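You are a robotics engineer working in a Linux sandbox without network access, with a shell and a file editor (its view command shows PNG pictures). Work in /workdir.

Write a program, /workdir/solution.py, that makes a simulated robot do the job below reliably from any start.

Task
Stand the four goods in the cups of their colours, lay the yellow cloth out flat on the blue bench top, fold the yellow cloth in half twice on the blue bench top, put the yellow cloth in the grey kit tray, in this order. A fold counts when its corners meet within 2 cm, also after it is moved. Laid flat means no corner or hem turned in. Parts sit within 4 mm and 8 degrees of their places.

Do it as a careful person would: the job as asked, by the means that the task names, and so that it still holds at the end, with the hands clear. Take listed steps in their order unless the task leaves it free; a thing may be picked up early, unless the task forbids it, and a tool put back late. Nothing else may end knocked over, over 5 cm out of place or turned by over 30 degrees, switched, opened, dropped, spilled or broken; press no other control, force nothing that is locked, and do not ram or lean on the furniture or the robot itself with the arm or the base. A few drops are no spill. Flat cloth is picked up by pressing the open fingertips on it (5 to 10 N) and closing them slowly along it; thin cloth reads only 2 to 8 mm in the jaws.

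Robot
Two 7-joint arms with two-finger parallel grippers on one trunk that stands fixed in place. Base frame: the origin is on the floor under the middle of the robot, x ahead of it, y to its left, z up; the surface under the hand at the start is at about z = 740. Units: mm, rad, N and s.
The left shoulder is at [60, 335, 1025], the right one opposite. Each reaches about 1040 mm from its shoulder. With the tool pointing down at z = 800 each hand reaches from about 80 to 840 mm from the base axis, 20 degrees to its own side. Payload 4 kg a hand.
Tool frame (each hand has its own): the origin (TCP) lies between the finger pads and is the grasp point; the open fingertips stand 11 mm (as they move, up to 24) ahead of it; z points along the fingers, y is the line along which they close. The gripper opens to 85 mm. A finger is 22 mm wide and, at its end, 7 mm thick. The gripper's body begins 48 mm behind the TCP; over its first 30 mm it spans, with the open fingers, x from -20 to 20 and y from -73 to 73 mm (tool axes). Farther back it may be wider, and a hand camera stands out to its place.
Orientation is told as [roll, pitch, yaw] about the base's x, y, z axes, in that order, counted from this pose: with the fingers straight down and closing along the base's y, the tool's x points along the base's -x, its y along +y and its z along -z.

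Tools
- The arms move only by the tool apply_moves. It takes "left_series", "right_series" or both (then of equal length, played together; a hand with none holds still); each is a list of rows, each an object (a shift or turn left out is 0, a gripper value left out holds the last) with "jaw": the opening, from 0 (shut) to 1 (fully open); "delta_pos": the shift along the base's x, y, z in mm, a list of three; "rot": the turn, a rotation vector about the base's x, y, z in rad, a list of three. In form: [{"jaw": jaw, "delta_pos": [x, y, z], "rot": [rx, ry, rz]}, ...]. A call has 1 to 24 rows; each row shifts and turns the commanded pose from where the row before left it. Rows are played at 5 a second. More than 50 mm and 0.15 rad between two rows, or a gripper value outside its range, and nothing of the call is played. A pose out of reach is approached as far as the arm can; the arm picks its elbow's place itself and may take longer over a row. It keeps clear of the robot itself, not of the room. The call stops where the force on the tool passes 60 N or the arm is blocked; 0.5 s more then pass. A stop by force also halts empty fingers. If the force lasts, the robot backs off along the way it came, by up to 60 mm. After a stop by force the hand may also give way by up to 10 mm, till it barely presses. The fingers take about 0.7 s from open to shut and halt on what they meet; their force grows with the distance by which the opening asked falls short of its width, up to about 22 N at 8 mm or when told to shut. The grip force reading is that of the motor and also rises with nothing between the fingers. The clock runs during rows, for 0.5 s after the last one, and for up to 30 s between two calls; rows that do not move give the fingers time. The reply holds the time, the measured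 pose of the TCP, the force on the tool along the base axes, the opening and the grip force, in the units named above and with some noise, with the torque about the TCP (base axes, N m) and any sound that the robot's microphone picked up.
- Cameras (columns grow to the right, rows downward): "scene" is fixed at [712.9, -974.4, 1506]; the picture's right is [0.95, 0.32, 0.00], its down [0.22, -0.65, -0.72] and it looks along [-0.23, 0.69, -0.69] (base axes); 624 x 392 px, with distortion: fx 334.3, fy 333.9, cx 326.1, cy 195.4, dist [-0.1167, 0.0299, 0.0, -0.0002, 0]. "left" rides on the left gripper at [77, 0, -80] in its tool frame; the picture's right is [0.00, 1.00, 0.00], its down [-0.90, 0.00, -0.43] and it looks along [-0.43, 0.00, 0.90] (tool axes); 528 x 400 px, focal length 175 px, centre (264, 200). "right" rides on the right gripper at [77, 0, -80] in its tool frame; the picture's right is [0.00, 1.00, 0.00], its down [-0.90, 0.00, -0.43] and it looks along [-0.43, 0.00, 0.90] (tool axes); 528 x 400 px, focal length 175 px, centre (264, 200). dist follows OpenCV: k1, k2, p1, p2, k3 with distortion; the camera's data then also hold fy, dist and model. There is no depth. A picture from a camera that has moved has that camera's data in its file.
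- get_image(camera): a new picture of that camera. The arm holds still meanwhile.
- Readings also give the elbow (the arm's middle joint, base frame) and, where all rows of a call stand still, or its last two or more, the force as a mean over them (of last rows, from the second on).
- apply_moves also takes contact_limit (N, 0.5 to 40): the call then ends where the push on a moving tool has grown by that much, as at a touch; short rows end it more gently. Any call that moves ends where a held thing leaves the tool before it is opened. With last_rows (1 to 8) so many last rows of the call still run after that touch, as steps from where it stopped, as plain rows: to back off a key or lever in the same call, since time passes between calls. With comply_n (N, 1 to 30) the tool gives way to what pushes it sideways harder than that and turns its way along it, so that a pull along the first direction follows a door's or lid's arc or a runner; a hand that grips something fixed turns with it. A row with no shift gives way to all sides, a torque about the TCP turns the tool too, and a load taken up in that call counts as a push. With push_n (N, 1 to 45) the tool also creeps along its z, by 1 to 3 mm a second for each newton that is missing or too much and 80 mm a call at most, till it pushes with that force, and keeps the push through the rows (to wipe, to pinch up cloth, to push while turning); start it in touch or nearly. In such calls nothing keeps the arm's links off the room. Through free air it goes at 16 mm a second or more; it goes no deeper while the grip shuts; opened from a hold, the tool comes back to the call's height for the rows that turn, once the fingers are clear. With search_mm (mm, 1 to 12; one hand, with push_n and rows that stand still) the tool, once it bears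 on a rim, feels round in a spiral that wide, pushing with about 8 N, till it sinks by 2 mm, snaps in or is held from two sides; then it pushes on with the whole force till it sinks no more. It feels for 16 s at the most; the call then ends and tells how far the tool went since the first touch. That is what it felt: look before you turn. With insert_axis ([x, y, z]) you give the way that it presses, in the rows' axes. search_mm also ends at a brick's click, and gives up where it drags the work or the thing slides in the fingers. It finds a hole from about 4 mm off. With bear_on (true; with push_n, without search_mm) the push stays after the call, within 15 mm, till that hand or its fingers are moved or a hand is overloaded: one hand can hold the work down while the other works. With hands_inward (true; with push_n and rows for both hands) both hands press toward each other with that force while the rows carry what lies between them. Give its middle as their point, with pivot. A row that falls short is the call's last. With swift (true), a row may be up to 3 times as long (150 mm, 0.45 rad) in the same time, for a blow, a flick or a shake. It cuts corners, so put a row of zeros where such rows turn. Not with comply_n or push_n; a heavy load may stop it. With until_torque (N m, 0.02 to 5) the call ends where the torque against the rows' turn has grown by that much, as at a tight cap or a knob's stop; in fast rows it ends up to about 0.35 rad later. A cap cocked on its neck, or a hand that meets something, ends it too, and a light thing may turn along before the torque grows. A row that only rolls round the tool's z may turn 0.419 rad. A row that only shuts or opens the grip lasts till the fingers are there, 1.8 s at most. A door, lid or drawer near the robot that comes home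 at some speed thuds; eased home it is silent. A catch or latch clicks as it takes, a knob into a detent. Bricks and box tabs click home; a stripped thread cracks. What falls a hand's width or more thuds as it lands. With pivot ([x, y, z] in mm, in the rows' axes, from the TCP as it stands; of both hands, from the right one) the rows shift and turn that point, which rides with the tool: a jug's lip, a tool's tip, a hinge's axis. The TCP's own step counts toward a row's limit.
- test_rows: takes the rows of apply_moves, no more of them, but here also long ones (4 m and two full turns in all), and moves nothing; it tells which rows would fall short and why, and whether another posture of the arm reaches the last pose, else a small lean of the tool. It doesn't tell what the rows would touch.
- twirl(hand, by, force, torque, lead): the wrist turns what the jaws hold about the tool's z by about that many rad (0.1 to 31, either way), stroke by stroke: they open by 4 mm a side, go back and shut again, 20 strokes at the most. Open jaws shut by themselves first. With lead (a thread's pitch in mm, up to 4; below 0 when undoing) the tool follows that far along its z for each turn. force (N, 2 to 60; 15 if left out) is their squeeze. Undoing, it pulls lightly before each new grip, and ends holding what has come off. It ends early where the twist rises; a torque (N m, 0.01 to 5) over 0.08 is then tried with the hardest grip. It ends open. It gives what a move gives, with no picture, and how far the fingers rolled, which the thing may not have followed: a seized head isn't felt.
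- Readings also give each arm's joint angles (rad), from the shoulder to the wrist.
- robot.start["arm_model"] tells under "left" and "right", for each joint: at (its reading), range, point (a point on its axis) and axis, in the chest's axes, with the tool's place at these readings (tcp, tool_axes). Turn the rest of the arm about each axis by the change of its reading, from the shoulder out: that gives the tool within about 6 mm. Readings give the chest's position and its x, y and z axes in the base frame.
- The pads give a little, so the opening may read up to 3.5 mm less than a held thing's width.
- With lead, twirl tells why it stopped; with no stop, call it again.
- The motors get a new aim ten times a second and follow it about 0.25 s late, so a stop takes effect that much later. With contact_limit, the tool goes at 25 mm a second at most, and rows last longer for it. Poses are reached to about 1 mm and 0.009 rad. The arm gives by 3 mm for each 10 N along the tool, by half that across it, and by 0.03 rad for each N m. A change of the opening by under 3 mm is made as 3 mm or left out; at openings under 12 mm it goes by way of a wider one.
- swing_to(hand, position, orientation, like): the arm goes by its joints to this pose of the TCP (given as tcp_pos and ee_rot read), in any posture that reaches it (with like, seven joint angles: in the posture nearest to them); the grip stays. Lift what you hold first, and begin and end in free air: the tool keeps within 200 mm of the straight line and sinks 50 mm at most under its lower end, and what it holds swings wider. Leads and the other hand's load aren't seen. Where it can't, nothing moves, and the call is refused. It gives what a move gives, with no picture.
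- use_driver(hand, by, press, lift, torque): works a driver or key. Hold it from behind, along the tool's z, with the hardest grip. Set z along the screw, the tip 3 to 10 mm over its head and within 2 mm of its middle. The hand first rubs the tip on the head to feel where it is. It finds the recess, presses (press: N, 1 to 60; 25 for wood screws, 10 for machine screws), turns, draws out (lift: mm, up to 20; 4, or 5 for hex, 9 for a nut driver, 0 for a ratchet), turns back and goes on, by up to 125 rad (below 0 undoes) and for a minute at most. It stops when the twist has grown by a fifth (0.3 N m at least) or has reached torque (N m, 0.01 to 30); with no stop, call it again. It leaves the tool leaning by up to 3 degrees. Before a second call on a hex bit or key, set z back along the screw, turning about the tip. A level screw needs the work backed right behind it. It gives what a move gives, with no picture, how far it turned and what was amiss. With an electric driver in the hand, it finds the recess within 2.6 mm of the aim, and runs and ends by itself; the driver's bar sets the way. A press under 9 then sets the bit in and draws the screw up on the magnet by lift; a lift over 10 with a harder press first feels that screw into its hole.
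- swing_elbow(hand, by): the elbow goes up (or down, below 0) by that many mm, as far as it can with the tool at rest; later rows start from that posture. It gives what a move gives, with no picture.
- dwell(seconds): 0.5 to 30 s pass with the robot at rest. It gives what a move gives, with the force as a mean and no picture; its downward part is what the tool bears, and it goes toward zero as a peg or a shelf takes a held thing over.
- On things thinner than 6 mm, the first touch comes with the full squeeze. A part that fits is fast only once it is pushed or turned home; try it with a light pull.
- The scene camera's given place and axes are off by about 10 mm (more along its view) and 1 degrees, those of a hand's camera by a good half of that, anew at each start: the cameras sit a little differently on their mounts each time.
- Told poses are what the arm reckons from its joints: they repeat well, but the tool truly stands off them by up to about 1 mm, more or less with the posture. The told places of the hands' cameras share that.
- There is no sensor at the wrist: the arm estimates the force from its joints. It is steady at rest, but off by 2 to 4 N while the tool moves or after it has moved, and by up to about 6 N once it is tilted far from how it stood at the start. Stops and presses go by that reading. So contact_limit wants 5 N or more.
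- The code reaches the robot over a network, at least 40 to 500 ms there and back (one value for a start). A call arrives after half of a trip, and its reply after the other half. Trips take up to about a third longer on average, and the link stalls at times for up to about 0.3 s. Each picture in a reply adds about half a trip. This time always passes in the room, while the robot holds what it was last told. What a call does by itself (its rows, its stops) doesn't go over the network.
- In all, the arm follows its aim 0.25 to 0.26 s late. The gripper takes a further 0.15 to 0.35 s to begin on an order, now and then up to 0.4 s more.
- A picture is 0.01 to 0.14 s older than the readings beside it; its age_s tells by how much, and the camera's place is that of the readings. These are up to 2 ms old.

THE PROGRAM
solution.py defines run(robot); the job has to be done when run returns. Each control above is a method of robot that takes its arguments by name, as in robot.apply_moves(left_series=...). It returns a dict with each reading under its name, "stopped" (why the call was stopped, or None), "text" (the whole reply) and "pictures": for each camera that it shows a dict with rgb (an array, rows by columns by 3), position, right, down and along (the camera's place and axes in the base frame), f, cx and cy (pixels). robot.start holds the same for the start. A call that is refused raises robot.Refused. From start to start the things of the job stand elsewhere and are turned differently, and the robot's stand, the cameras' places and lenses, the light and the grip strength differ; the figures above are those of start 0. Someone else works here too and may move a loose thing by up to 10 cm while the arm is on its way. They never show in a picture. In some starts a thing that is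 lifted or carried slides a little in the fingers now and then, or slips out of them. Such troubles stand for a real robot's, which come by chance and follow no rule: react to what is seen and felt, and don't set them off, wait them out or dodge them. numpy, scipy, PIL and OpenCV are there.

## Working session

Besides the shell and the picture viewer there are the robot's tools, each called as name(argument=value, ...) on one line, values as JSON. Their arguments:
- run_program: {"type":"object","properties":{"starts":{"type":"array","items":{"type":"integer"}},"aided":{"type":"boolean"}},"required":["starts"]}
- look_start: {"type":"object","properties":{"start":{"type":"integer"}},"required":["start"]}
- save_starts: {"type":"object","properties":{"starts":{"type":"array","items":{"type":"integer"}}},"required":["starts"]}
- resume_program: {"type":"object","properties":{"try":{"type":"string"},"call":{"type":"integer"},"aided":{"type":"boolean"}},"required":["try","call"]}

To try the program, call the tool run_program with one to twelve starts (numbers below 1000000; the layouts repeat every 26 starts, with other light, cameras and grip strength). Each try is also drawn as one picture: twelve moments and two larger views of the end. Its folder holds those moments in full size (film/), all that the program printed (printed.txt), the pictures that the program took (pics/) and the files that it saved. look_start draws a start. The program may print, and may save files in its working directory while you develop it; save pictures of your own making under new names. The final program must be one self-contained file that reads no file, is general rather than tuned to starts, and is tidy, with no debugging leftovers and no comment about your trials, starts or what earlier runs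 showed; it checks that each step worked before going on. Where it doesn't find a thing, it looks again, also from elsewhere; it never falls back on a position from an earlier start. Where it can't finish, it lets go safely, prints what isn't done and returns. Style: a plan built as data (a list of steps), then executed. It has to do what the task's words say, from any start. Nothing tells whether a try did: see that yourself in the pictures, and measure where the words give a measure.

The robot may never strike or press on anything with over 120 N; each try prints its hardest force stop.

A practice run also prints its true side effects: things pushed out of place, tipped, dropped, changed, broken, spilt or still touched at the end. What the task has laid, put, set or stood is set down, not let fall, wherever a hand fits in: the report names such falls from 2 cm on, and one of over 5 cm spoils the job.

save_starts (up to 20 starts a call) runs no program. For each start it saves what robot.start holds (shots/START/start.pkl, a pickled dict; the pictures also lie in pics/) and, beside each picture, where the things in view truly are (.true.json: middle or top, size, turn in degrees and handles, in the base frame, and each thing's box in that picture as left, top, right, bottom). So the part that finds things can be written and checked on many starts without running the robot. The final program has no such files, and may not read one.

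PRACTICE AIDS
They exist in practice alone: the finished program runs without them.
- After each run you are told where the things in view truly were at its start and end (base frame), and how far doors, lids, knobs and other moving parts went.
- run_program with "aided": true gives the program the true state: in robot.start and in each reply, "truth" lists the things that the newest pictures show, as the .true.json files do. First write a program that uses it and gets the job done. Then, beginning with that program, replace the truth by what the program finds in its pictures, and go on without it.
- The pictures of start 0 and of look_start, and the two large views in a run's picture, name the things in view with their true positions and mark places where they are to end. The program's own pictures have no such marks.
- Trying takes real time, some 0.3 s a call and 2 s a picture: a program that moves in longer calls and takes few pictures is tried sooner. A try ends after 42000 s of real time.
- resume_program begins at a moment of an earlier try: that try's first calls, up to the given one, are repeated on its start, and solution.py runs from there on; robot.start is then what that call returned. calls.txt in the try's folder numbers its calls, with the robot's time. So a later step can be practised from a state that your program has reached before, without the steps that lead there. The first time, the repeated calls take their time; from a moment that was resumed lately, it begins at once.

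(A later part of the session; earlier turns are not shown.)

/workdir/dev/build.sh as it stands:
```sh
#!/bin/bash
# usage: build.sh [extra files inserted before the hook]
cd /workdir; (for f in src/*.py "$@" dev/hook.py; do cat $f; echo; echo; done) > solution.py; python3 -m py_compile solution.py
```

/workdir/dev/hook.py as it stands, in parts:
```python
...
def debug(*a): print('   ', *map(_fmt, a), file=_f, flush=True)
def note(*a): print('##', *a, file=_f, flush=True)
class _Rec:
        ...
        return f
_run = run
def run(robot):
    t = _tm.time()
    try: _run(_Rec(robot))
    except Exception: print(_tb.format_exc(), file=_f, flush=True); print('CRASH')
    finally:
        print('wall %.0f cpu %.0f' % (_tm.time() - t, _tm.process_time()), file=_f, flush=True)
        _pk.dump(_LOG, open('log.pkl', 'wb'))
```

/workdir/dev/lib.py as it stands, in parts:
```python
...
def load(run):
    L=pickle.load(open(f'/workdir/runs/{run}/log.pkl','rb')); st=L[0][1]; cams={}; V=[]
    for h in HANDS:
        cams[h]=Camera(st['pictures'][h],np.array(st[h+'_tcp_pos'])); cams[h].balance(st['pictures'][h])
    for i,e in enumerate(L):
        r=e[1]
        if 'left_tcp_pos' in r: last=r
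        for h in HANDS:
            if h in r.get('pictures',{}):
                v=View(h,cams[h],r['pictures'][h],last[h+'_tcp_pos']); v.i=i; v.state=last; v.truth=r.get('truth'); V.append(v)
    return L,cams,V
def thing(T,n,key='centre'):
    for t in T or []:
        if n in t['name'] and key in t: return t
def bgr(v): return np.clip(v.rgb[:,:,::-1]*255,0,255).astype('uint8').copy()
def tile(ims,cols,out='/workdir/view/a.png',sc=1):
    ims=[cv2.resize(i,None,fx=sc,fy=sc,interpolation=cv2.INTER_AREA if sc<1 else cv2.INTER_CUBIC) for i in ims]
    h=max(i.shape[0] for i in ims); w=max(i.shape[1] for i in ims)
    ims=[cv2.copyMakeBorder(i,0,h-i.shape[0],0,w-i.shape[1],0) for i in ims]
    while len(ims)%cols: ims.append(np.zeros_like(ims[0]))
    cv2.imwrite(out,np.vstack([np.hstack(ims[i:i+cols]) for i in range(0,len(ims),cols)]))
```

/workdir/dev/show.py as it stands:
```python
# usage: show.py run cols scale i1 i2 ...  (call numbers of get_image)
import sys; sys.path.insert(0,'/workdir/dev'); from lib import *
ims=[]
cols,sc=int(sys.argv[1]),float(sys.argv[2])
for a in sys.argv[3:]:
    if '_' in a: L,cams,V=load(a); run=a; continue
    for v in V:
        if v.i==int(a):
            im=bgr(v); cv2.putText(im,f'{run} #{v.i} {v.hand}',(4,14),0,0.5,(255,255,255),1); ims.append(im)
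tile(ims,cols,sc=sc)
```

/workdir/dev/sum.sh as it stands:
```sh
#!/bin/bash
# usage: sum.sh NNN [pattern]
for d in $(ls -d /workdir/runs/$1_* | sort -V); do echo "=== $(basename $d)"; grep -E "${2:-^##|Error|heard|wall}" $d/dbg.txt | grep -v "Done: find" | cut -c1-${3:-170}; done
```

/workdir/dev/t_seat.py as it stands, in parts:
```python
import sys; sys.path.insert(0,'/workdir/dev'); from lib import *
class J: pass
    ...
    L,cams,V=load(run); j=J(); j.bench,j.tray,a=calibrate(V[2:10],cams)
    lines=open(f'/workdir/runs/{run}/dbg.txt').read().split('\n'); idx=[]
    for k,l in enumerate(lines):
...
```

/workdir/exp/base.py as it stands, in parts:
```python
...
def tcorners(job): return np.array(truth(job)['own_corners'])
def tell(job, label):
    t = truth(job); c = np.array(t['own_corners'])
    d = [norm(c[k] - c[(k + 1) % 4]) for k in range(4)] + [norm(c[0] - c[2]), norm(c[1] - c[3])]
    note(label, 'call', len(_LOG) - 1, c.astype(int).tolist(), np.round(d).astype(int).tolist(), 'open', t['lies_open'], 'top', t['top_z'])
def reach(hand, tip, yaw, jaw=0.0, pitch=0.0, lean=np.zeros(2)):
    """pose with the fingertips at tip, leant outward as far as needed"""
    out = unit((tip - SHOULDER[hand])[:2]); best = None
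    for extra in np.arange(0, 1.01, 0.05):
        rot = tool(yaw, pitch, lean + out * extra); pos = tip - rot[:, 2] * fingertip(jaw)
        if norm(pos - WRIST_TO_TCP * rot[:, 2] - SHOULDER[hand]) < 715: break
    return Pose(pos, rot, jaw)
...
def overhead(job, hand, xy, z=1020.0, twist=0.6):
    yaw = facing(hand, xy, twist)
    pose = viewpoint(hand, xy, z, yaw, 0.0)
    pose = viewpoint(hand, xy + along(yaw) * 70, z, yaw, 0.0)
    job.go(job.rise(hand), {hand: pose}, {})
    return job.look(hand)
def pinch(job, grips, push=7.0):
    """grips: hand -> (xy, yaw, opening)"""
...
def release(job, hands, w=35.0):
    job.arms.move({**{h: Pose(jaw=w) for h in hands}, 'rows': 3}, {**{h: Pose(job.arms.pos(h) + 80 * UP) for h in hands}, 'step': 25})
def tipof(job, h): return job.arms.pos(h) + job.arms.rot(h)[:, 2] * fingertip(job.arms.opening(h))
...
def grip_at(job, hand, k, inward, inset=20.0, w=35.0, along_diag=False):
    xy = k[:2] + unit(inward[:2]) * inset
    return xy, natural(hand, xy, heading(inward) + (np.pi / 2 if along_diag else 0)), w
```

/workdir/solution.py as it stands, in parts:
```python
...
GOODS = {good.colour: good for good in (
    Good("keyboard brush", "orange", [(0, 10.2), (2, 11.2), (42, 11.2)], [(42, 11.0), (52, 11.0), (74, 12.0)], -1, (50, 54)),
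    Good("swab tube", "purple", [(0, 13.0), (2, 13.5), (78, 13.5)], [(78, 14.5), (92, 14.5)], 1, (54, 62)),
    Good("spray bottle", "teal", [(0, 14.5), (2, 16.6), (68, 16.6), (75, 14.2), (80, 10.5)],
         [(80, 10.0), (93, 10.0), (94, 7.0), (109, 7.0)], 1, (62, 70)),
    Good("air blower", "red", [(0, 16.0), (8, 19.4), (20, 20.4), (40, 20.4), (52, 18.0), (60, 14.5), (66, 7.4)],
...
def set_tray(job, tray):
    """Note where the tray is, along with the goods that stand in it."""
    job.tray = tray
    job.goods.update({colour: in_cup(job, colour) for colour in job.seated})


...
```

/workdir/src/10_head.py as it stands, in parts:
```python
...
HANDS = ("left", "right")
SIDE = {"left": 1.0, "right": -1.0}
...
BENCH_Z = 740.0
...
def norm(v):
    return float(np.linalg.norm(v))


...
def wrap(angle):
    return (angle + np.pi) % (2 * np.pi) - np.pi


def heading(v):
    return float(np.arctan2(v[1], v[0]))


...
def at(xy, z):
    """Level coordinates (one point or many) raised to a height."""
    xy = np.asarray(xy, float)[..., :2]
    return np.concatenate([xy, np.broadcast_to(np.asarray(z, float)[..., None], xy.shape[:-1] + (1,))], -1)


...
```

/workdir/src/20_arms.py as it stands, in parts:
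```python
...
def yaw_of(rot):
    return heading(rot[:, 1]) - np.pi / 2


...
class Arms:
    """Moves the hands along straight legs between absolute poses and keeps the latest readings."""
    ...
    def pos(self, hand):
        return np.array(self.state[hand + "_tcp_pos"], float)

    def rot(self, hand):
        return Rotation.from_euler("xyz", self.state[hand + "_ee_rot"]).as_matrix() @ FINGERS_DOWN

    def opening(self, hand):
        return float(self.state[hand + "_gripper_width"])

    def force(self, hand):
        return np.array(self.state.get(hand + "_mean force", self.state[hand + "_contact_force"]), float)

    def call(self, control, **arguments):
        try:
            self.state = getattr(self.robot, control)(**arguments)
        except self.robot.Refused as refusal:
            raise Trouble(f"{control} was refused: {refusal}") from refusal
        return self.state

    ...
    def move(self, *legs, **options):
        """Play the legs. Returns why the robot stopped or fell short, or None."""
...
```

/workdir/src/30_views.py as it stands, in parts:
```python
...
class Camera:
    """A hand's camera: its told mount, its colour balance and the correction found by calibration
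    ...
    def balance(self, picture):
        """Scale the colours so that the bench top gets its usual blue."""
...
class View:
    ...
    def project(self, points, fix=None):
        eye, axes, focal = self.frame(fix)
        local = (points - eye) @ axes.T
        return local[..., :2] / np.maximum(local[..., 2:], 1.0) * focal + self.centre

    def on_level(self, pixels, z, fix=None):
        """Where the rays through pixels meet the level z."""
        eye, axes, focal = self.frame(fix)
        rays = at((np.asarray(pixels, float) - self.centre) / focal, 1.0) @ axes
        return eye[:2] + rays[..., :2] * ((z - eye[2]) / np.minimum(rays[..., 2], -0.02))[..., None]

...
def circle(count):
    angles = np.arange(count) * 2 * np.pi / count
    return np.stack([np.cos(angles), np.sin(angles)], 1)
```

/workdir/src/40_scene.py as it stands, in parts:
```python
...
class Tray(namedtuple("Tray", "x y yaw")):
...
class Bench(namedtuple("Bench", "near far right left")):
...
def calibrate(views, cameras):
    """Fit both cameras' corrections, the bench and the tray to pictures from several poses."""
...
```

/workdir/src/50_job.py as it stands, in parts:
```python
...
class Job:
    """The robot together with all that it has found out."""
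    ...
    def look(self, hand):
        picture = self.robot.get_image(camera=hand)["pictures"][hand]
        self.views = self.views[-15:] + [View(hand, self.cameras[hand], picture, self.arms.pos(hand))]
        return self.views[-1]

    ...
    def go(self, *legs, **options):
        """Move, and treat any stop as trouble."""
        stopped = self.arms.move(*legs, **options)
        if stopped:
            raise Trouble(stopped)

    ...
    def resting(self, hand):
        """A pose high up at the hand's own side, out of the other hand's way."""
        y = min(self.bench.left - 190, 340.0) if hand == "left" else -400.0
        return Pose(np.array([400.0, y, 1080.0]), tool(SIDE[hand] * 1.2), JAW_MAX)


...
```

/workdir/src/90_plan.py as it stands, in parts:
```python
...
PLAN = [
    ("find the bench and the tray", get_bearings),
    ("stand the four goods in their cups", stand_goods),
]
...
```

```bash
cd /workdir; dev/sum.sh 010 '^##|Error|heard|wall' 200
```

```text
=== 010_start0
## Done: goods.
## variant 1
## centre [466.51  32.95] Bench(near=np.float64(266.50923984182754), far=np.float64(845.6223821682489), right=np.float64(-606.0021034039356), left=np.float64(494.0284837154245))
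## heap call 75 [[528, 75, 741], [626, 55, 741], [534, 49, 741], [510, 249, 741]] [100, 92, 201, 175, 27, 226] open 0.24 top 803.0
## hanging call 86 [[385, 209, 952], [467, 232, 1163], [488, 299, 986], [449, 231, 864]] [228, 190, 145, 111, 141, 300] open 0.12 top 1203.0
## tip [ 467.87  230.44 1184.55] [247.81  21.63 211.02 321.11]
## kite call 89 [[357, -25, 759], [449, -183, 741], [487, 27, 750], [460, 86, 741]] [184, 214, 66, 152, 140, 269] open 0.33 top 792.0
## both call 95 [[357, -17, 741], [449, -183, 741], [502, 31, 765], [460, 75, 765]] [190, 222, 61, 140, 155, 259] open 0.35 top 778.0
## span 264.2303734895202
## diagonal hanging call 99 [[299, -17, 790], [327, -105, 970], [377, 111, 944], [336, 165, 993]] [202, 223, 84, 275, 215, 271] open 0.29 top 1012.0
## triangle call 105 [[375, 21, 742], [565, -94, 741], [568, 113, 741], [589, 178, 741]] [222, 207, 68, 265, 214, 273] open 0.47 top 779.0
## span 238.3254063166079
## edge hanging call 118 [[293, -92, 1082], [269, -13, 855], [287, 153, 828], [273, 171, 1062]] [242, 169, 235, 265, 353, 277] open 0.14 top 1082.0
## flat call 124 [[609, -88, 744], [422, -41, 780], [471, 160, 741], [593, 167, 749]] [196, 211, 122, 256, 284, 271] open 0.44 top 780.0
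## Done: exp.
wall 724 cpu 8
=== 010_start1
## The spray bottle needs another try: stopped in row 9 (right hand): the held thing left the tool; the commanded pose is now the measured one.
## The spray bottle needs another try: stopped in row 9 (right hand): the held thing left the tool; the commanded pose is now the measured one.
## Done: goods.
## variant 1
## centre [600.    83.27] Bench(near=np.float64(415.68546584841755), far=np.float64(993.5093265330695), right=np.float64(-554.2967681287962), left=np.float64(543.527498637844))
## heap call 128 [[613, 96, 741], [697, 53, 741], [611, 76, 775], [702, 255, 743]] [94, 95, 203, 182, 39, 202] open 0.23 top 813.0
## hanging call 138 [[608, 250, 917], [615, 280, 1122], [658, 362, 969], [546, 303, 816]] [207, 179, 199, 130, 133, 315] open 0.13 top 1188.0
## tip [ 599.79  283.15 1179.67] [264.88  59.72 232.35 368.16]
## kite call 141 [[580, 54, 741], [590, -135, 741], [633, 78, 746], [529, 168, 756]] [189, 217, 138, 126, 58, 309] open 0.33 top 790.0
## both call 147 [[581, 55, 741], [590, -135, 741], [637, 77, 746], [528, 156, 771]] [190, 217, 137, 118, 60, 299] open 0.33 top 783.0
## span 306.055416327846
## diagonal hanging call 151 [[453, 38, 767], [452, -93, 944], [508, 52, 787], [467, 237, 999]] [220, 221, 284, 306, 60, 335] open 0.22 top 1003.0
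## triangle call 156 [[492, 55, 748], [676, -84, 744], [555, 50, 741], [732, 254, 751]] [231, 181, 270, 312, 64, 343] open 0.53 top 776.0
## span 208.85532564851775
## edge hanging call 169 [[551, 183, 908], [526, 60, 741], [550, 50, 741], [628, 245, 753]] [209, 26, 210, 184, 213, 212] open 0.3 top 910.0
## flat call 175 [[768, 188, 747], [493, 156, 749], [567, 83, 741], [512, 91, 767]] [277, 104, 61, 274, 227, 70] open 0.26 top 800.0
## Done: exp.
wall 777 cpu 13
=== 010_start2
## The spray bottle needs another try: stopped in row 5 (right hand): the held thing left the tool; the commanded pose is now the measured one.
## Done: goods.
## variant 0
## centre [514.43  89.38] Bench(near=np.float64(314.42508367011243), far=np.float64(892.8784064464113), right=np.float64(-553.7071832367568), left=np.float64(544.1578941297247))
## heap call 95 [[584, 125, 741], [682, 102, 741], [579, 91, 774], [604, 272, 742]] [101, 109, 185, 148, 48, 187] open 0.19 top 821.0
## hanging call 105 [[570, 260, 912], [564, 257, 1132], [519, 332, 964], [492, 310, 834]] [220, 189, 135, 121, 102, 311] open 0.13 top 1187.0
## tip [ 514.07  289.07 1179.79] [275.11  76.2  220.08 347.13]
## kite call 108 [[534, 75, 741], [556, -138, 743], [504, 72, 745], [407, 153, 743]] [214, 216, 126, 149, 30, 327] open 0.33 top 774.0
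## both call 114 [[534, 75, 741], [556, -138, 743], [504, 72, 745], [411, 154, 745]] [214, 216, 124, 146, 30, 326] open 0.33 top 774.0
## span 290.4077313398635
## diagonal hanging call 118 [[419, -83, 741], [436, -95, 952], [417, -28, 772], [424, 112, 746]] [212, 193, 143, 195, 63, 292] open 0.17 top 998.0
## triangle call 123 [[428, -78, 743], [647, -90, 744], [437, -22, 747], [424, 109, 745]] [219, 221, 132, 187, 57, 299] open 0.33 top 771.0
## span 162.91792698086633
## edge hanging call 136 [[314, 11, 1073], [415, 38, 837], [396, -15, 765], [346, -1, 878]] [258, 91, 124, 198, 320, 89] open 0.12 top 1081.0
## flat call 142 [[659, -19, 784], [503, 49, 741], [394, -21, 741], [487, 24, 763]] [176, 130, 106, 179, 268, 37] open 0.29 top 784.0
## Done: exp.
wall 749 cpu 10
=== 010_start3
## Done: goods.
## variant 0
## centre [566.87  33.35] Bench(near=np.float64(366.8701706015226), far=np.float64(945.7339600634981), right=np.float64(-604.6775441363479), left=np.float64(494.2530623828135))
## heap call 78 [[558, 76, 741], [634, 20, 741], [564, 50, 765], [645, 255, 742]] [94, 80, 222, 199, 36, 235] open 0.24 top 805.0
## hanging call 88 [[556, 337, 883], [589, 255, 989], [523, 249, 1150], [572, 260, 984]] [138, 174, 173, 128, 283, 18] open 0.11 top 1204.0
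## tip [ 566.49  233.9  1179.84] [314.42 193.32  54.87 197.65]
## kite call 91 [[546, 147, 743], [588, 20, 741], [515, -185, 756], [556, 41, 741]] [134, 218, 230, 106, 334, 38] open 0.31 top 788.0
## both call 98 [[542, 136, 742], [596, 26, 741], [515, -185, 756], [559, 43, 741]] [123, 227, 233, 95, 322, 41] open 0.27 top 786.0
## span 224.30694404755937
## diagonal hanging call 102 [[435, 208, 904], [423, 61, 810], [390, -52, 965], [457, 52, 815]] [175, 195, 194, 181, 271, 36] open 0.17 top 1017.0
## Stopped: left hand out of reach, approached as far as the arm can.
## Not done: exp
wall 660 cpu 8
=== 010_start4
## The spray bottle needs another try: stopped in row 9 (right hand): the held thing left the tool; the commanded pose is now the measured one.
## goods failed not in its cup: spray bottle, air blower
## Done: goods.
## variant 0
## centre [564.48  32.67] Bench(near=np.float64(364.4793919244756), far=np.float64(942.7624425768166), right=np.float64(-604.6604681871528), left=np.float64(495.6627109635298))
## heap call 133 [[519, 130, 741], [600, 76, 741], [526, 100, 776], [579, 299, 742]] [97, 85, 209, 179, 47, 224] open 0.22 top 808.0
## hanging call 143 [[593, 296, 1036], [592, 188, 1160], [564, 228, 1145], [491, 285, 909]] [164, 51, 254, 163, 132, 287] open 0.11 top 1200.0
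## tip [ 564.76  232.34 1180.16] [160.1   55.81  35.44 285.91]
## kite call 146 [[584, -48, 742], [582, -221, 743], [512, -184, 741], [493, 81, 748]] [173, 79, 266, 158, 154, 315] open 0.23 top 791.0
## both call 152 [[583, -47, 741], [582, -221, 743], [511, -183, 741], [496, 71, 774]] [174, 81, 257, 150, 154, 306] open 0.22 top 792.0
## span 264.5575933672987
## diagonal hanging call 156 [[442, -55, 829], [456, -142, 977], [396, -91, 957], [433, 172, 1000]] [172, 81, 269, 284, 141, 316] open 0.22 top 1012.0
## triangle call 161 [[557, -76, 743], [678, -158, 745], [621, -90, 758], [664, 182, 762]] [146, 90, 275, 280, 67, 341] open 0.31 top 782.0
## span 129.61749352032933
## edge hanging call 173 [[391, -36, 802], [383, -41, 1068], [348, -74, 824], [511, -24, 741]] [266, 249, 190, 135, 61, 352] open 0.17 top 1081.0
## flat call 178 [[469, -38, 744], [731, -39, 744], [488, -95, 756], [546, -21, 741]] [262, 250, 95, 79, 61, 186] open 0.3 top 777.0
## Done: exp.
wall 970 cpu 17
=== 010_start7
## Done: goods.
## variant 1
## centre [600. 150.] Bench(near=np.float64(415.68150861355673), far=np.float64(994.8646815935921), right=np.float64(-455.75076973237583), left=np.float64(645.2131410623039))
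## heap call 77 [[606, 317, 741], [676, 259, 741], [599, 291, 755], [711, 452, 741]] [91, 85, 197, 171, 30, 196] open 0.19 top 811.0
## hanging call 87 [[601, 324, 1021], [601, 353, 1172], [529, 338, 1145], [629, 410, 892]] [154, 78, 281, 158, 144, 287] open 0.1 top 1197.0
## tip [ 600.01  349.49 1180.74] [161.76   9.47  80.32 296.43]
## kite call 90 [[553, -37, 741], [597, -71, 743], [521, -67, 772], [593, 218, 754]] [56, 81, 295, 258, 54, 289] open 0.3 top 789.0
## both call 96 [[553, -37, 741], [597, -71, 743], [522, -61, 774], [595, 206, 785]] [56, 82, 277, 250, 51, 280] open 0.31 top 786.0
## span 280.4456476441624
## diagonal hanging call 100 [[431, 53, 859], [466, 8, 981], [392, 23, 996], [472, 290, 1014]] [135, 77, 279, 286, 146, 284] open 0.27 top 1019.0
## triangle call 105 [[558, 51, 747], [716, 4, 741], [645, 21, 757], [726, 305, 760]] [165, 75, 295, 305, 93, 302] open 0.4 top 775.0
## span 147.04300340254395
## edge hanging call 117 [[559, 119, 788], [631, 24, 741], [695, 97, 753], [728, 300, 758]] [128, 98, 206, 249, 142, 293] open 0.41 top 804.0
## flat call 123 [[443, 224, 742], [559, 56, 741], [587, 113, 744], [653, 291, 759]] [204, 64, 190, 221, 182, 254] open 0.37 top 797.0
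## Done: exp.
wall 771 cpu 8
=== 010_start10
## The air blower needs another try: stopped in row 22 (right hand): the held thing left the tool; the commanded pose is now the measured one.
## Done: goods.
## variant 0
## centre [450. 150.] Bench(near=np.float64(216.06525317561358), far=np.float64(795.2555496245805), right=np.float64(-553.7333528263165), left=np.float64(544.2253520656525))
## heap call 124 [[386, 187, 741], [467, 135, 741], [378, 168, 741], [481, 339, 741]] [96, 95, 200, 179, 21, 204] open 0.22 top 798.0
## hanging call 134 [[377, 200, 754], [457, 306, 828], [431, 255, 936], [472, 369, 744]] [152, 122, 227, 194, 198, 106] open 0.16 top 1015.0
## tip [460.36 289.38 990.33] [266.06 163.21  70.68 259.14]
## Stopped: left hand out of reach, approached as far as the arm can.
## Not done: exp
wall 390 cpu 13
=== 010_start15
## Done: goods.
## variant 0
## centre [516.69  83.01] Bench(near=np.float64(316.6915813613359), far=np.float64(894.9589049485313), right=np.float64(-555.8250198719801), left=np.float64(543.5416284153255))
## heap call 88 [[506, 234, 742], [565, 178, 741], [491, 220, 760], [631, 355, 741]] [81, 87, 195, 174, 27, 189] open 0.2 top 809.0
## hanging call 98 [[416, 327, 921], [509, 339, 1001], [484, 278, 1125], [565, 304, 957]] [123, 140, 188, 155, 221, 79] open 0.14 top 1201.0
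## tip [ 516.61  283.35 1180.55] [281.77 188.13  64.63 229.66]
## kite call 101 [[434, 114, 741], [539, 60, 744], [475, -77, 741], [566, 77, 743]] [118, 151, 179, 137, 195, 32] open 0.35 top 776.0
## both call 107 [[433, 113, 741], [535, 60, 745], [475, -77, 741], [560, 79, 743]] [115, 150, 178, 131, 195, 31] open 0.34 top 774.0
## span 212.01813914777784
## diagonal hanging call 111 [[364, 224, 833], [410, -10, 798], [363, 24, 935], [401, 196, 851]] [241, 149, 195, 50, 225, 213] open 0.14 top 1004.0
## triangle call 116 [[471, 244, 742], [488, -31, 741], [562, 15, 762], [506, 182, 741]] [276, 90, 177, 71, 247, 214] open 0.45 top 773.0
## span 248.26069604323214
## edge hanging call 129 [[354, 211, 1057], [347, -56, 1053], [307, -93, 805], [329, 200, 787]] [267, 254, 294, 271, 398, 370] open 0.17 top 1078.0
## flat call 135 [[661, 225, 755], [660, -62, 756], [421, -113, 741], [386, 200, 741]] [287, 245, 315, 276, 415, 379] open 0.82 top 765.0
## Done: exp.
wall 690 cpu 9
```

```bash
cd /workdir; cat >> dev/lib.py <<'E'
_cal={}
def loadc(run):
    L,cams,V=load(run); f=f'/workdir/runs/{run}/fix.pkl'
    if not os.path.exists(f):
        k=next((i for i in range(2,len(V)-7) if [v.hand for v in V[i:i+8]]==['left','right']*4),None)
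        b,t,a=calibrate(V[k:k+8],cams); pickle.dump(({h:cams[h].fix for h in cams},tuple(b),tuple(t)),open(f,'wb'))
    fx,b,t=pickle.load(open(f,'rb'))
    for h in cams: cams[h].fix=fx[h]
    return L,cams,V,Bench(*b),Tray(*t)
def topview(v,c=None,half=230,cell=1.0,z=743,marks=True):
    t=thing(v.truth,'cloth')
    if c is None: c=np.array(t['centre'][:2])
    g=np.arange(half,-half,-cell); G=np.stack(np.meshgrid(g,g,indexing='ij'),-1)+c
    im=cv2.remap(bgr(v),v.project(at(G,z)).astype('float32'),None,cv2.INTER_CUBIC)
    if t and marks:
        for k,p in enumerate(t['own_corners']):
            q=v.on_level(v.project(np.array(p)),z); px=((c+half-q)/cell)[::-1].astype(int)
            cv2.circle(im,tuple(map(int,px)),4,(0,0,255) if p[2]<748 else (255,0,255),1); cv2.putText(im,str(k),(int(px[0])+5,int(px[1])-5),0,0.4,(0,0,0),1)
    return im
E
cat > dev/tops.py <<'E'
# usage: tops.py NNN cols scale label1 label2 ... : top views at the calls noted with these labels
import sys,re; sys.path.insert(0,'/workdir/dev'); from lib import *
ims=[]
runs=sorted([os.path.basename(d) for d in glob.glob(f'/workdir/runs/{sys.argv[1]}*')],key=lambda s:[int(x) for x in re.findall(r'\d+',s)])
for run in runs:
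    L,cams,V,b,t=loadc(run); txt=open(f'/workdir/runs/{run}/dbg.txt').read()
    for lab in sys.argv[4:]:
        for m in re.findall(r'## %s call (\d+)'%lab,txt) or [None]:
            if m is None: ims.append(np.zeros((460,460,3),'uint8')); continue
            v=[v for v in V if v.i<=int(m)][-1]; im=topview(v); cv2.putText(im,f'{run} {lab} #{v.i}',(4,16),0,0.55,(255,255,255),1); ims.append(im)
tile(ims,int(sys.argv[2]),sc=float(sys.argv[3]))
E
python3 dev/tops.py 010 8 0.54 heap kite triangle flat
```

```text
(no output)
```

View /workdir/view/a.png

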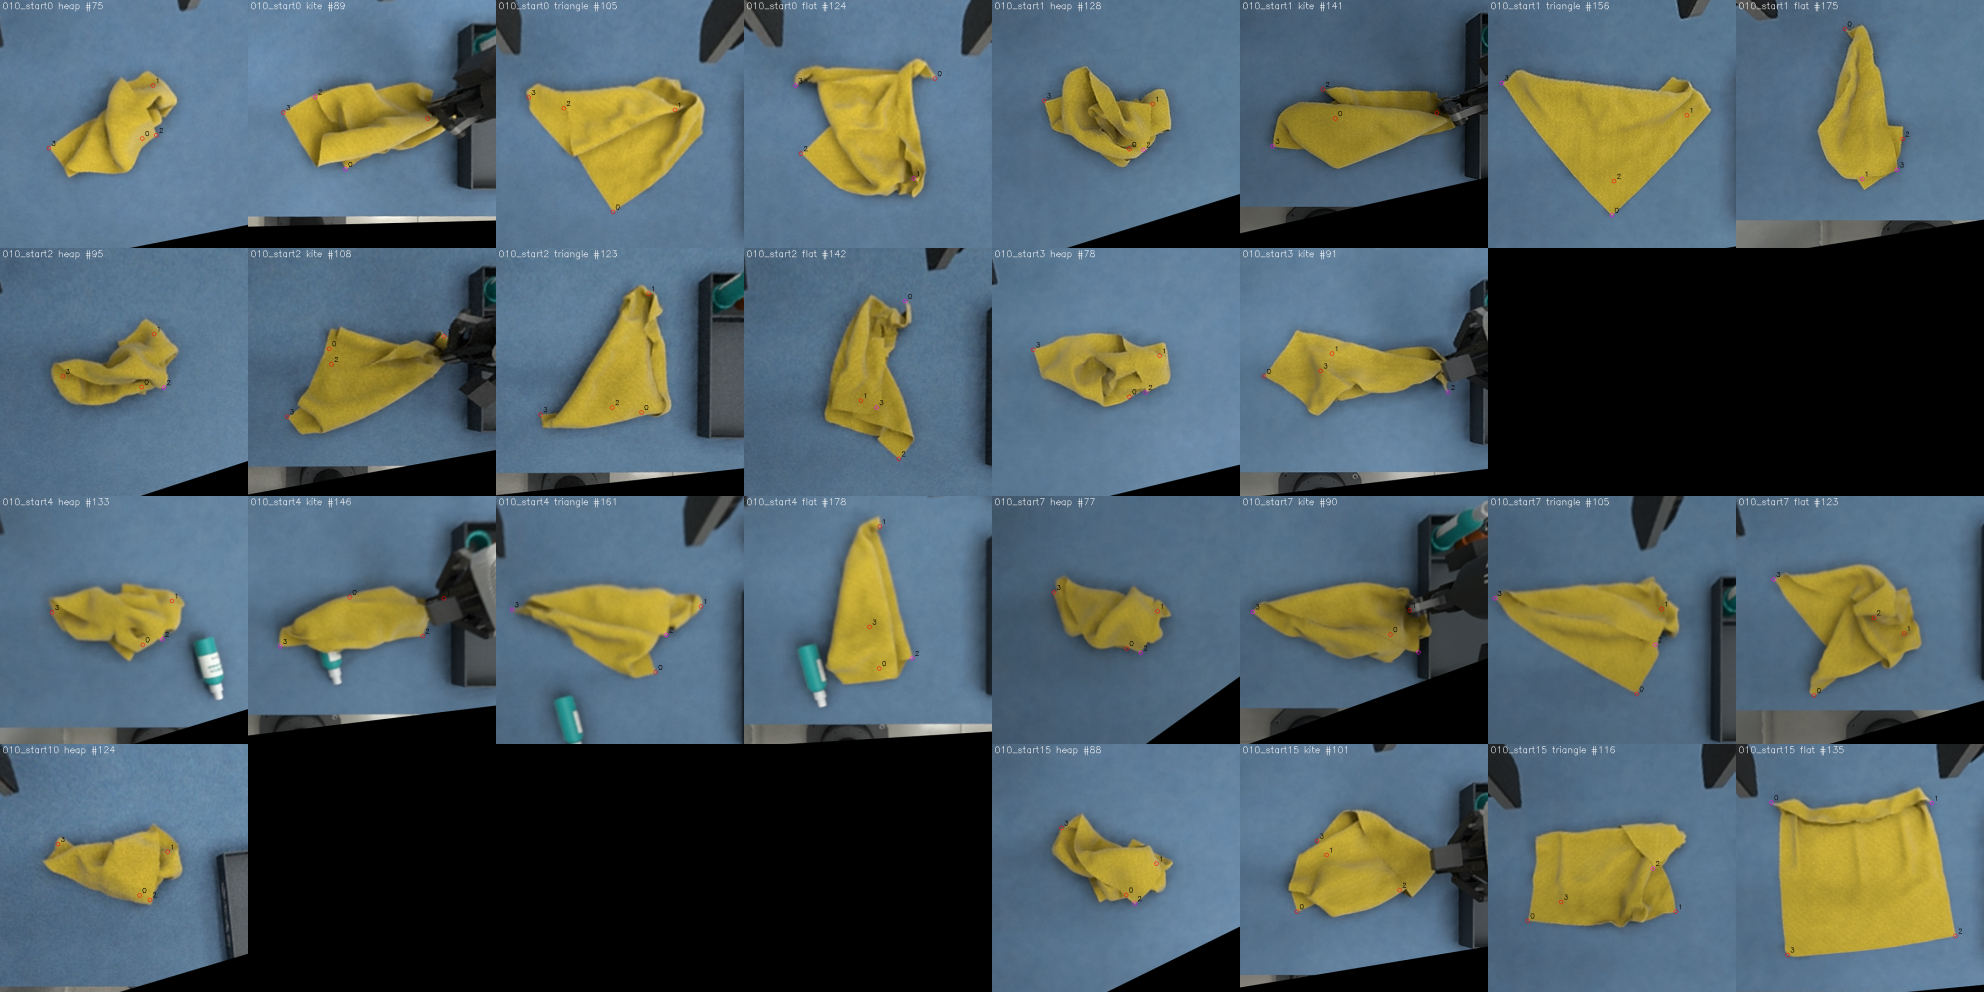

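```bash
cd /workdir; grep -v "^    " runs/010_start15/dbg.txt | sed -n '/variant/,$p' | cut -c1-200; python3 dev/show.py 4 0.9 010_start15 $(seq 89 135)
```

```text
## variant 0
## centre [516.69  83.01] Bench(near=np.float64(316.6915813613359), far=np.float64(894.9589049485313), right=np.float64(-555.8250198719801), left=np.float64(543.5416284153255))
86 t139.8 mv6  r[399, -399, 1080] w85.0 F[1, -2, 0] e-381 
87 t142.0 mv8  l[572, 268, 1021] w85.0 F[-1, 1, 0] e343 
88 get_image {'camera': 'left'}
## heap call 88 [[506, 234, 742], [565, 178, 741], [491, 220, 760], [631, 355, 741]] [81, 87, 195, 174, 27, 189] open 0.2 top 809.0
89 t144.0 mv6  l[399, 341, 1079] w85.0 F[2, 2, -1] e339 
90 t148.0 mv16  r[561, 194, 853] w35.1 F[1, 0, -1] e-90 
91 get_image {'camera': 'right'}
92 t149.5 mv4  r[562, 196, 772] w35.5 F[0, 0, 2] e-87 
93 t157.4 mv8 {'push_n': 7.0} r[563, 196, 771] w2.7 F[1, -2, 7] e-89 
94 t158.6 mv3  r[561, 194, 788] w2.7 F[1, -1, -2] e-89 
95 get_image {'camera': 'right'}
96 t161.7 mv12  l[400, 340, 1080] w85.0 F[0, 2, 1] e341 r[508, 272, 1200] w2.7 F[0, -3, -2] e-145 
97 get_image {'camera': 'right'}
98 get_image {'camera': 'scene'}
## hanging call 98 [[416, 327, 921], [509, 339, 1001], [484, 278, 1125], [565, 304, 957]] [123, 140, 188, 155, 221, 79] open 0.14 top 1201.0
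## tip [ 516.61  283.35 1180.55] [281.77 188.13  64.63 229.66]
99 t167.0 mv22  r[517, -137, 776] w2.7 F[0, 0, -1] e-314 
100 t169.6 mv10  l[529, 125, 1020] w85.0 F[0, 2, 1] e299 
101 get_image {'camera': 'left'}
## kite call 101 [[434, 114, 741], [539, 60, 744], [475, -77, 741], [566, 77, 743]] [118, 151, 179, 137, 195, 32] open 0.35 top 776.0
102 t171.4 mv6  l[550, 68, 853] w35.1 F[1, 1, 0] e238 
103 get_image {'camera': 'left'}
104 t172.9 mv4  l[551, 67, 768] w35.1 F[0, 0, 1] e219 
105 t180.8 mv8 {'push_n': 7.0} l[552, 66, 767] w2.0 F[0, 1, 7] e217 
106 t182.0 mv3  l[551, 67, 787] w1.6 F[1, 2, -1] e225 
107 get_image {'camera': 'left'}
## both call 107 [[433, 113, 741], [535, 60, 745], [475, -77, 741], [560, 79, 743]] [115, 150, 178, 131, 195, 31] open 0.34 top 774.0
## span 212.01813914777784
108 t185.1 mv12  l[386, 189, 1015] w1.6 F[2, 1, 0] e331 r[386, -24, 1015] w2.7 F[1, -1, -1] e-287 
109 get_image {'camera': 'left'}
110 get_image {'camera': 'right'}
111 get_image {'camera': 'scene'}
## diagonal hanging call 111 [[364, 224, 833], [410, -10, 798], [363, 24, 935], [401, 196, 851]] [241, 149, 195, 50, 225, 213] open 0.14 top 1004.0
112 t188.8 mv14  l[636, 189, 776] w1.6 F[2, 1, 0] e298 r[636, -23, 776] w2.7 F[0, -2, -1] e-226 
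113 t191.3 mv7  l[636, 189, 856] w34.7 F[1, 2, 0] e300 r[637, -23, 857] w34.7 F[1, -2, -2] e-229 
114 t194.2 mv11  r[400, -400, 1080] w84.6 F[1, 0, -2] e-381 
115 t196.2 mv7  l[528, 84, 1020] w85.0 F[1, 1, 1] e280 
116 get_image {'camera': 'left'}
## triangle call 116 [[471, 244, 742], [488, -31, 741], [562, 15, 762], [506, 182, 741]] [276, 90, 177, 71, 247, 214] open 0.45 top 773.0
117 t200.1 mv16  l[500, 161, 934] w29.6 F[1, 2, 1] e295 r[451, -201, 962] w34.7 F[0, -2, -1] e-342 
118 t203.6 mv15  l[473, 232, 855] w29.6 F[2, 1, 0] e291 r[499, -14, 854] w34.7 F[2, -1, -1] e-164 
119 get_image {'camera': 'right'}
120 get_image {'camera': 'left'}
121 t205.2 mv4  l[473, 232, 768] w29.6 F[0, 2, 0] e277 r[499, -15, 768] w34.7 F[1, -1, -2] e-143 
122 t210.2 mv8 {'push_n': 7.0} l[473, 232, 766] w1.6 F[0, 2, 8] e276 r[501, -14, 766] w2.0 F[0, -1, 7] e-143 
123 t211.3 mv3  l[473, 232, 789] w1.6 F[1, 1, 1] e279 r[499, -15, 785] w2.0 F[2, -1, -2] e-148 
124 get_image {'camera': 'right'}
125 get_image {'camera': 'left'}
## span 248.26069604323214
126 t214.5 mv12  l[347, 207, 1094] w1.6 F[1, 3, 1] e333 r[347, -42, 1094] w2.0 F[1, -1, -3] e-266 
127 get_image {'camera': 'left'}
128 get_image {'camera': 'right'}
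129 get_image {'camera': 'scene'}
## edge hanging call 129 [[354, 211, 1057], [347, -56, 1053], [307, -93, 805], [329, 200, 787]] [267, 254, 294, 271, 398, 370] open 0.17 top 1078.0
130 t218.8 mv17  l[666, 207, 775] w1.6 F[2, 1, 0] e272 r[666, -41, 775] w2.0 F[1, -1, 0] e-159 
131 t221.4 mv7  l[666, 208, 855] w35.5 F[2, 1, 0] e274 r[666, -41, 856] w35.1 F[0, -1, -3] e-166 
132 t225.1 mv15  r[533, -220, 968] w85.0 F[1, -1, 0] e-348 
133 t228.7 mv15  r[399, -400, 1080] w85.0 F[1, -1, -1] e-389 
134 t231.8 mv13  l[528, 84, 1020] w85.0 F[0, 3, 0] e279 
135 get_image {'camera': 'left'}
## flat call 135 [[661, 225, 755], [660, -62, 756], [421, -113, 741], [386, 200, 741]] [287, 245, 315, 276, 415, 379] open 0.82 top 765.0
## Done: exp.
wall 690 cpu 9
```

View /workdir/view/a.png

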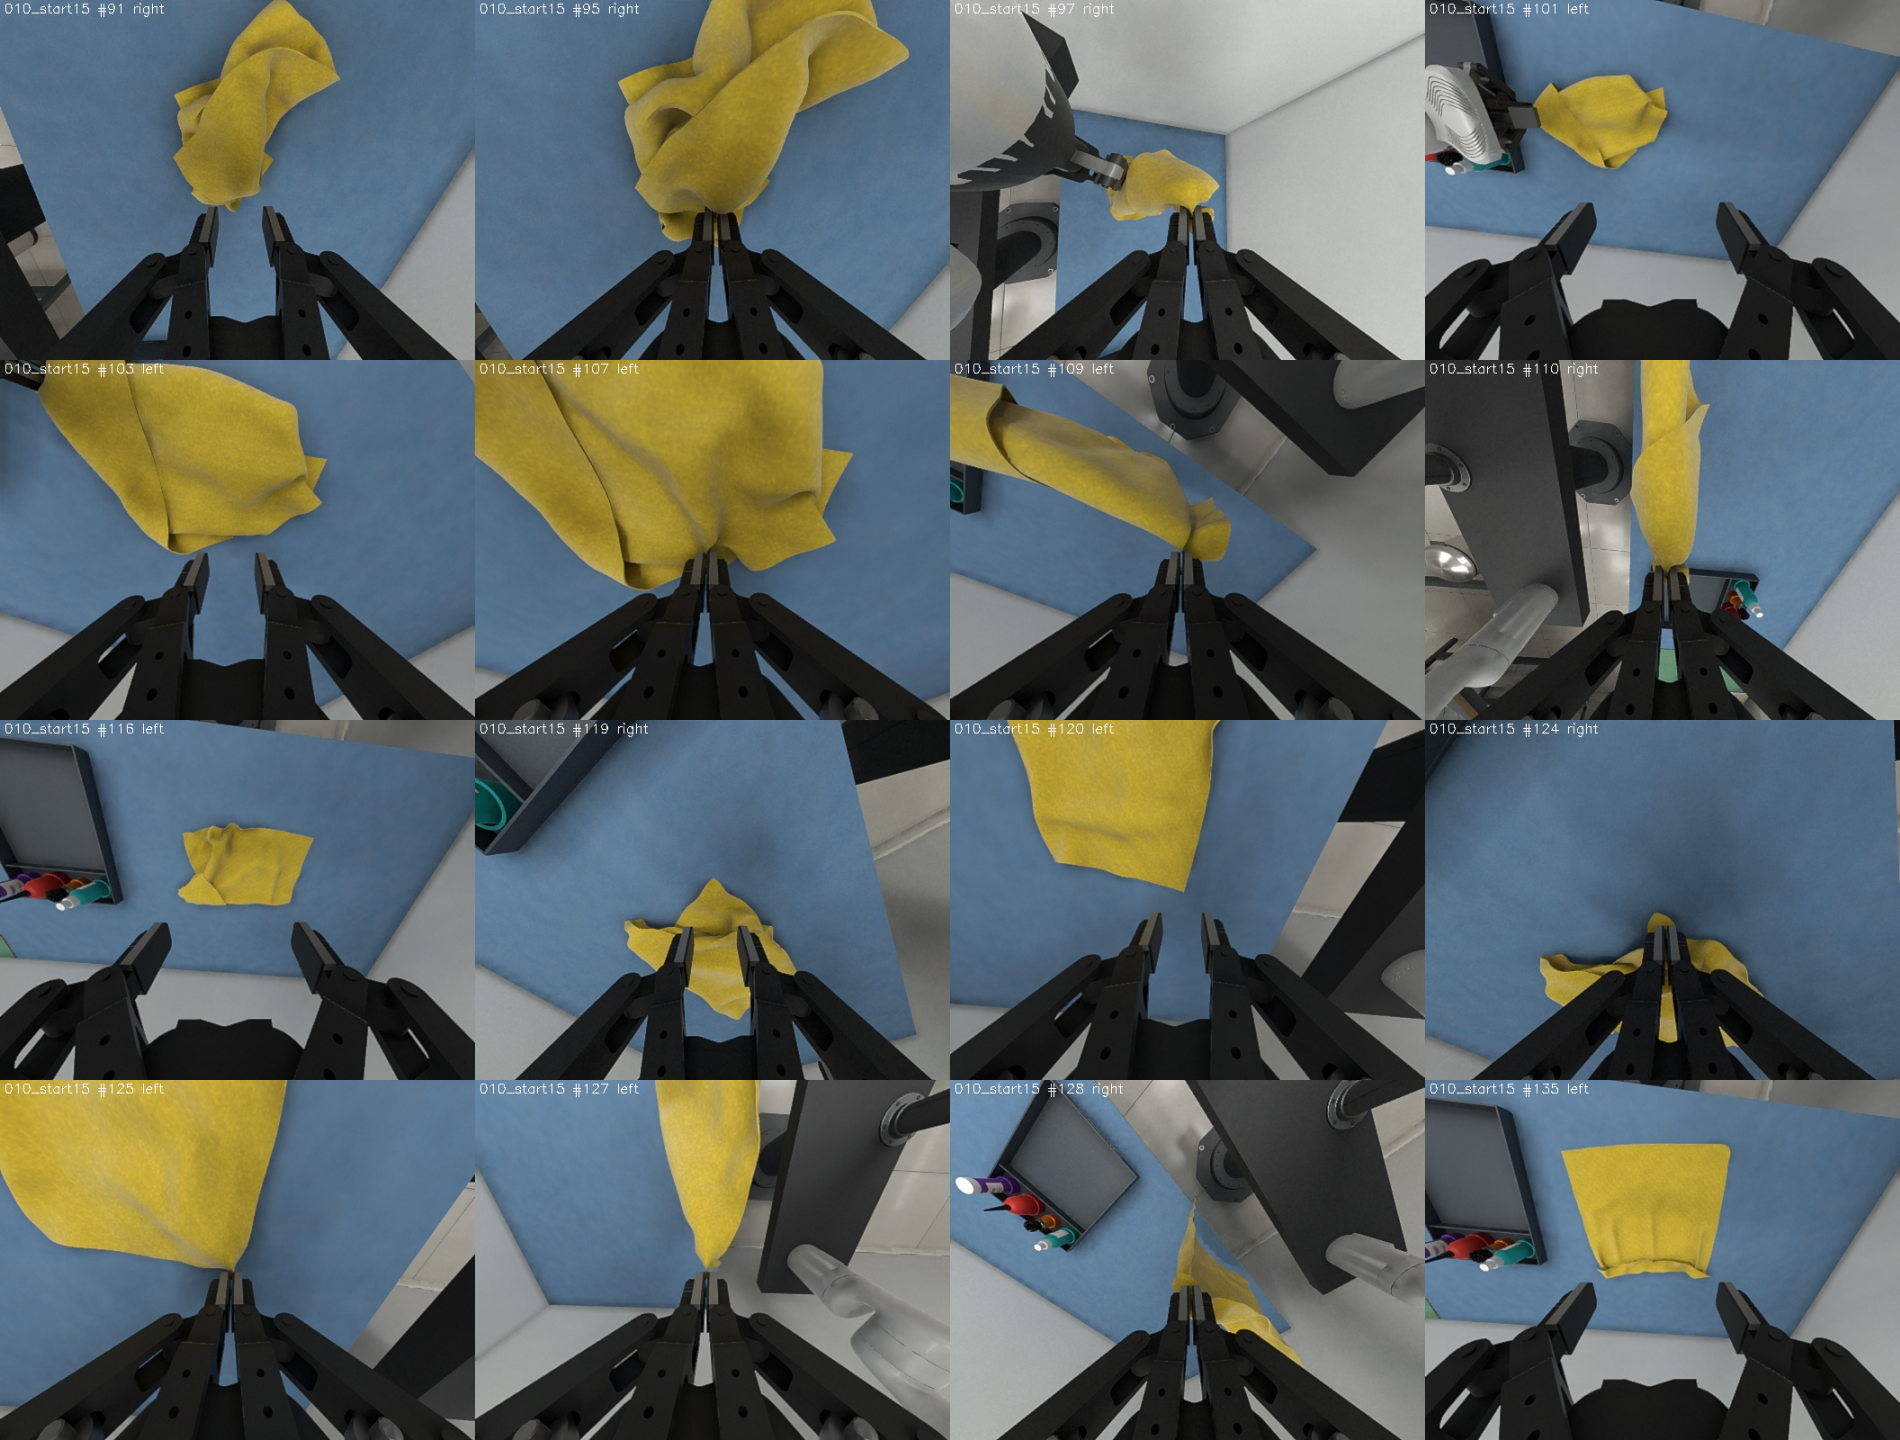

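```bash
cd /workdir
python3 - <<'E'
import re
p='/workdir/dev/hook.py'; s=open(p).read()
s=s.replace("_run = run\n","""_run = run
_JOBS = []; _init0 = Job.__init__
def _init1(self, robot): _JOBS.append(self); _init0(self, robot)
Job.__init__ = _init1
""").replace("        _pk.dump(_LOG, open('log.pkl', 'wb'))","""        _pk.dump(_LOG, open('log.pkl', 'wb'))
        j = _JOBS[0]
        _pk.dump(dict(cams={h: vars(c) for h, c in j.cameras.items()}, bench=tuple(j.bench), tray=tuple(j.tray)), open('job.pkl', 'wb'))""")
s=s.replace("def note(*a): print('##', *a, file=_f, flush=True)","def note(*a): print('##', *map(_fmt, a), file=_f, flush=True)")
open(p,'w').write(s)
p='/workdir/dev/lib.py'; s=open(p).read()
s=s.replace("""    for h in HANDS:
        cams[h]=Camera(st['pictures'][h],np.array(st[h+'_tcp_pos'])); cams[h].balance(st['pictures'][h])
""","""    for h in HANDS:
        if os.path.exists(f'/workdir/runs/{run}/job.pkl'):
            cams[h]=Camera.__new__(Camera); vars(cams[h]).update(pickle.load(open(f'/workdir/runs/{run}/job.pkl','rb'))['cams'][h])
        else: cams[h]=Camera(st['pictures'][h],np.array(st[h+'_tcp_pos'])); cams[h].balance(st['pictures'][h])
    last=None
""").replace("if h in r.get('pictures',{}):","if h in r.get('pictures',{}) and last:")
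s=s.replace("""    if not os.path.exists(f):
        k=""","""    if os.path.exists(f'/workdir/runs/{run}/job.pkl'):
        j=pickle.load(open(f'/workdir/runs/{run}/job.pkl','rb')); return L,cams,V,Bench(*j['bench']),Tray(*j['tray'])
    if not os.path.exists(f):
        k=""")
open(p,'w').write(s)
E
cat > dev/mkstate.py <<'E'
# usage: mkstate.py RUN... -> exp/state.py (job state for resume_program; chosen by matching the wrist camera's lens)
import sys; sys.path.insert(0,'/workdir/dev'); from lib import *
S=[]
for run in sys.argv[1:]:
    L,cams,V,b,t=loadc(run)
    v=[v for v in V if v.hand=='right'][-1] if any(v.hand=='right' for v in V) else None
    tr=[thing(v.truth,'kit tray') for v in V if thing(v.truth,'kit tray')]
    if tr: t=Tray(tr[-1]['centre'][0],tr[-1]['centre'][1],np.radians(tr[-1]['yaw']+90))
    S.append(dict(run=run,cams={h:{k:np.asarray(x).tolist() for k,x in vars(c).items()} for h,c in cams.items()},bench=list(map(float,b)),tray=list(map(float,t))))
open('/workdir/exp/state.py','w').write(f'_STATES = {S!r}\n'+'''
def _resume(self, robot):
    self.robot, self.arms, self.views = robot, Arms(robot), []
    if 'left_tcp_pos' not in robot.start: self.arms.call('dwell', seconds=0.5)
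    def gap(s):
        return sum(norm(Camera(pics[h], self.arms.pos(h)).mount - s['cams'][h]['mount']) for h in pics)
    pics = {h: robot.get_image(camera=h)['pictures'][h] for h in HANDS} if len(_STATES) > 1 else {}
    s = min(_STATES, key=gap); note('state of', s['run'], [round(gap(s), 2) for s in _STATES])
    self.cameras = {}
    for h in HANDS:
        self.cameras[h] = Camera.__new__(Camera); vars(self.cameras[h]).update({k: np.array(x, np.float32 if k == 'gain' else float) for k, x in s['cams'][h].items()})
    self.bench, self.tray = Bench(*s['bench']), Tray(*s['tray'])
    self.goods, self.seated, self.lost, self.heap = {}, set(GOODS), set(), np.zeros((0, 3))
    set_tray(self, self.tray)
    for k, x in globals().get('_EXTRA', {}).items(): setattr(self, k, x)
Job.__init__ = _resume
''')
E
python3 dev/mkstate.py 010_start15; head -c 900 exp/state.py; tail -5 runs/010_start15/calls.txt
cat > exp/m1.py <<'E'
def experiment(job):
    job.look('left'); c = tcorners(job); m = c.mean(0)
    pinch(job, {'left': grip_at(job, 'left', c[3], m - c[3], 16, 28), 'right': grip_at(job, 'right', c[2], m - c[2], 16, 28)})
    tell(job, 'pinched')
    a, b = tipof(job, 'left'), tipof(job, 'right'); span = norm(a - b); note('span', span)
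    dyaw = wrap(np.pi / 2 - heading(a - b)); yaws = {h: yaw_of(job.arms.rot(h)) + dyaw for h in HANDS}; yc = 60
    def both(x, z, span, step=40): return {**{h: reach(h, np.array([x, yc + SIDE[h] * span / 2, BENCH_Z + z]), yaws[h]) for h in HANDS}, 'step': step}
    job.arms.move(both(470, 180, span - 15), both(640, 350, span - 15), {'rows': 3}); tell(job, 'hanging')
    for s in np.arange(-10, 26, 5):
        job.arms.move(both(640, 350, span + s), {}, {}, {})
        note('stretch', s, norm(tipof(job, 'left') - tipof(job, 'right')), job.arms.force('left'), job.arms.force('right'), norm(tcorners(job)[2] - tcorners(job)[3]), job.arms.opening('left'), job.arms.opening('right'))
        if job.arms.force('right')[1] - job.arms.force('left')[1] > 8: break
    for h in HANDS: job.look(h)
    job.arms.move(both(700, 325, span + 3, 30), both(680, 295, span + 3, 30), both(400, 25, span + 3, 30), both(350, 5, span + 3, 20), {})
    tell(job, 'laid')
    for h in HANDS: job.look(h)
    release(job, HANDS, 28)
    job.go({'right': job.resting('right')})
    overhead(job, 'left', np.array([510, 60])); tell(job, 'flat')
PLAN[:] = [('exp', experiment)]
E
dev/build.sh exp/base.py exp/state.py exp/m1.py
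```

```text
_STATES = [{'run': '010_start15', 'cams': {'left': {'mount': [-0.20700999999999434, -35.12568999999998, -104.2062400000001], 'fix': [5.432819638270531, 7.0460925395131255, 4.931384740423146, -0.0076094741855055005, 0.0022526868246387287, 0.0008431922758596438, -0.00016205192831046344], 'gain': [1.0, 0.9508196711540222, 0.9220778942108154]}, 'right': {'mount': [-0.4327200000000114, -36.06242999999998, -105.14928000000003], 'fix': [-1.6541167088816073, -2.1866122831926256, -0.7770743848455163, -0.001994395316305364, 0.00407704907050407, 0.006693230276774805, -0.0009024619705800575], 'gain': [1.0232558250427246, 1.017543911933899, 1.0070922374725342]}}, 'bench': [316.6915813613359, 894.9589049485313, -555.8250198719801, 543.5416284153255], 'tray': [515.0, -295.0, 0.0]}]

def _resume(self, robot):
    self.robot, self.arms, self.views = robot, Arms(robot), []
    if 'left_tcp_pos' not in rob131 221.4 s apply_moves
132 225.1 s apply_moves
133 228.7 s apply_moves
134 231.8 s apply_moves
135 231.9 s get_image
```

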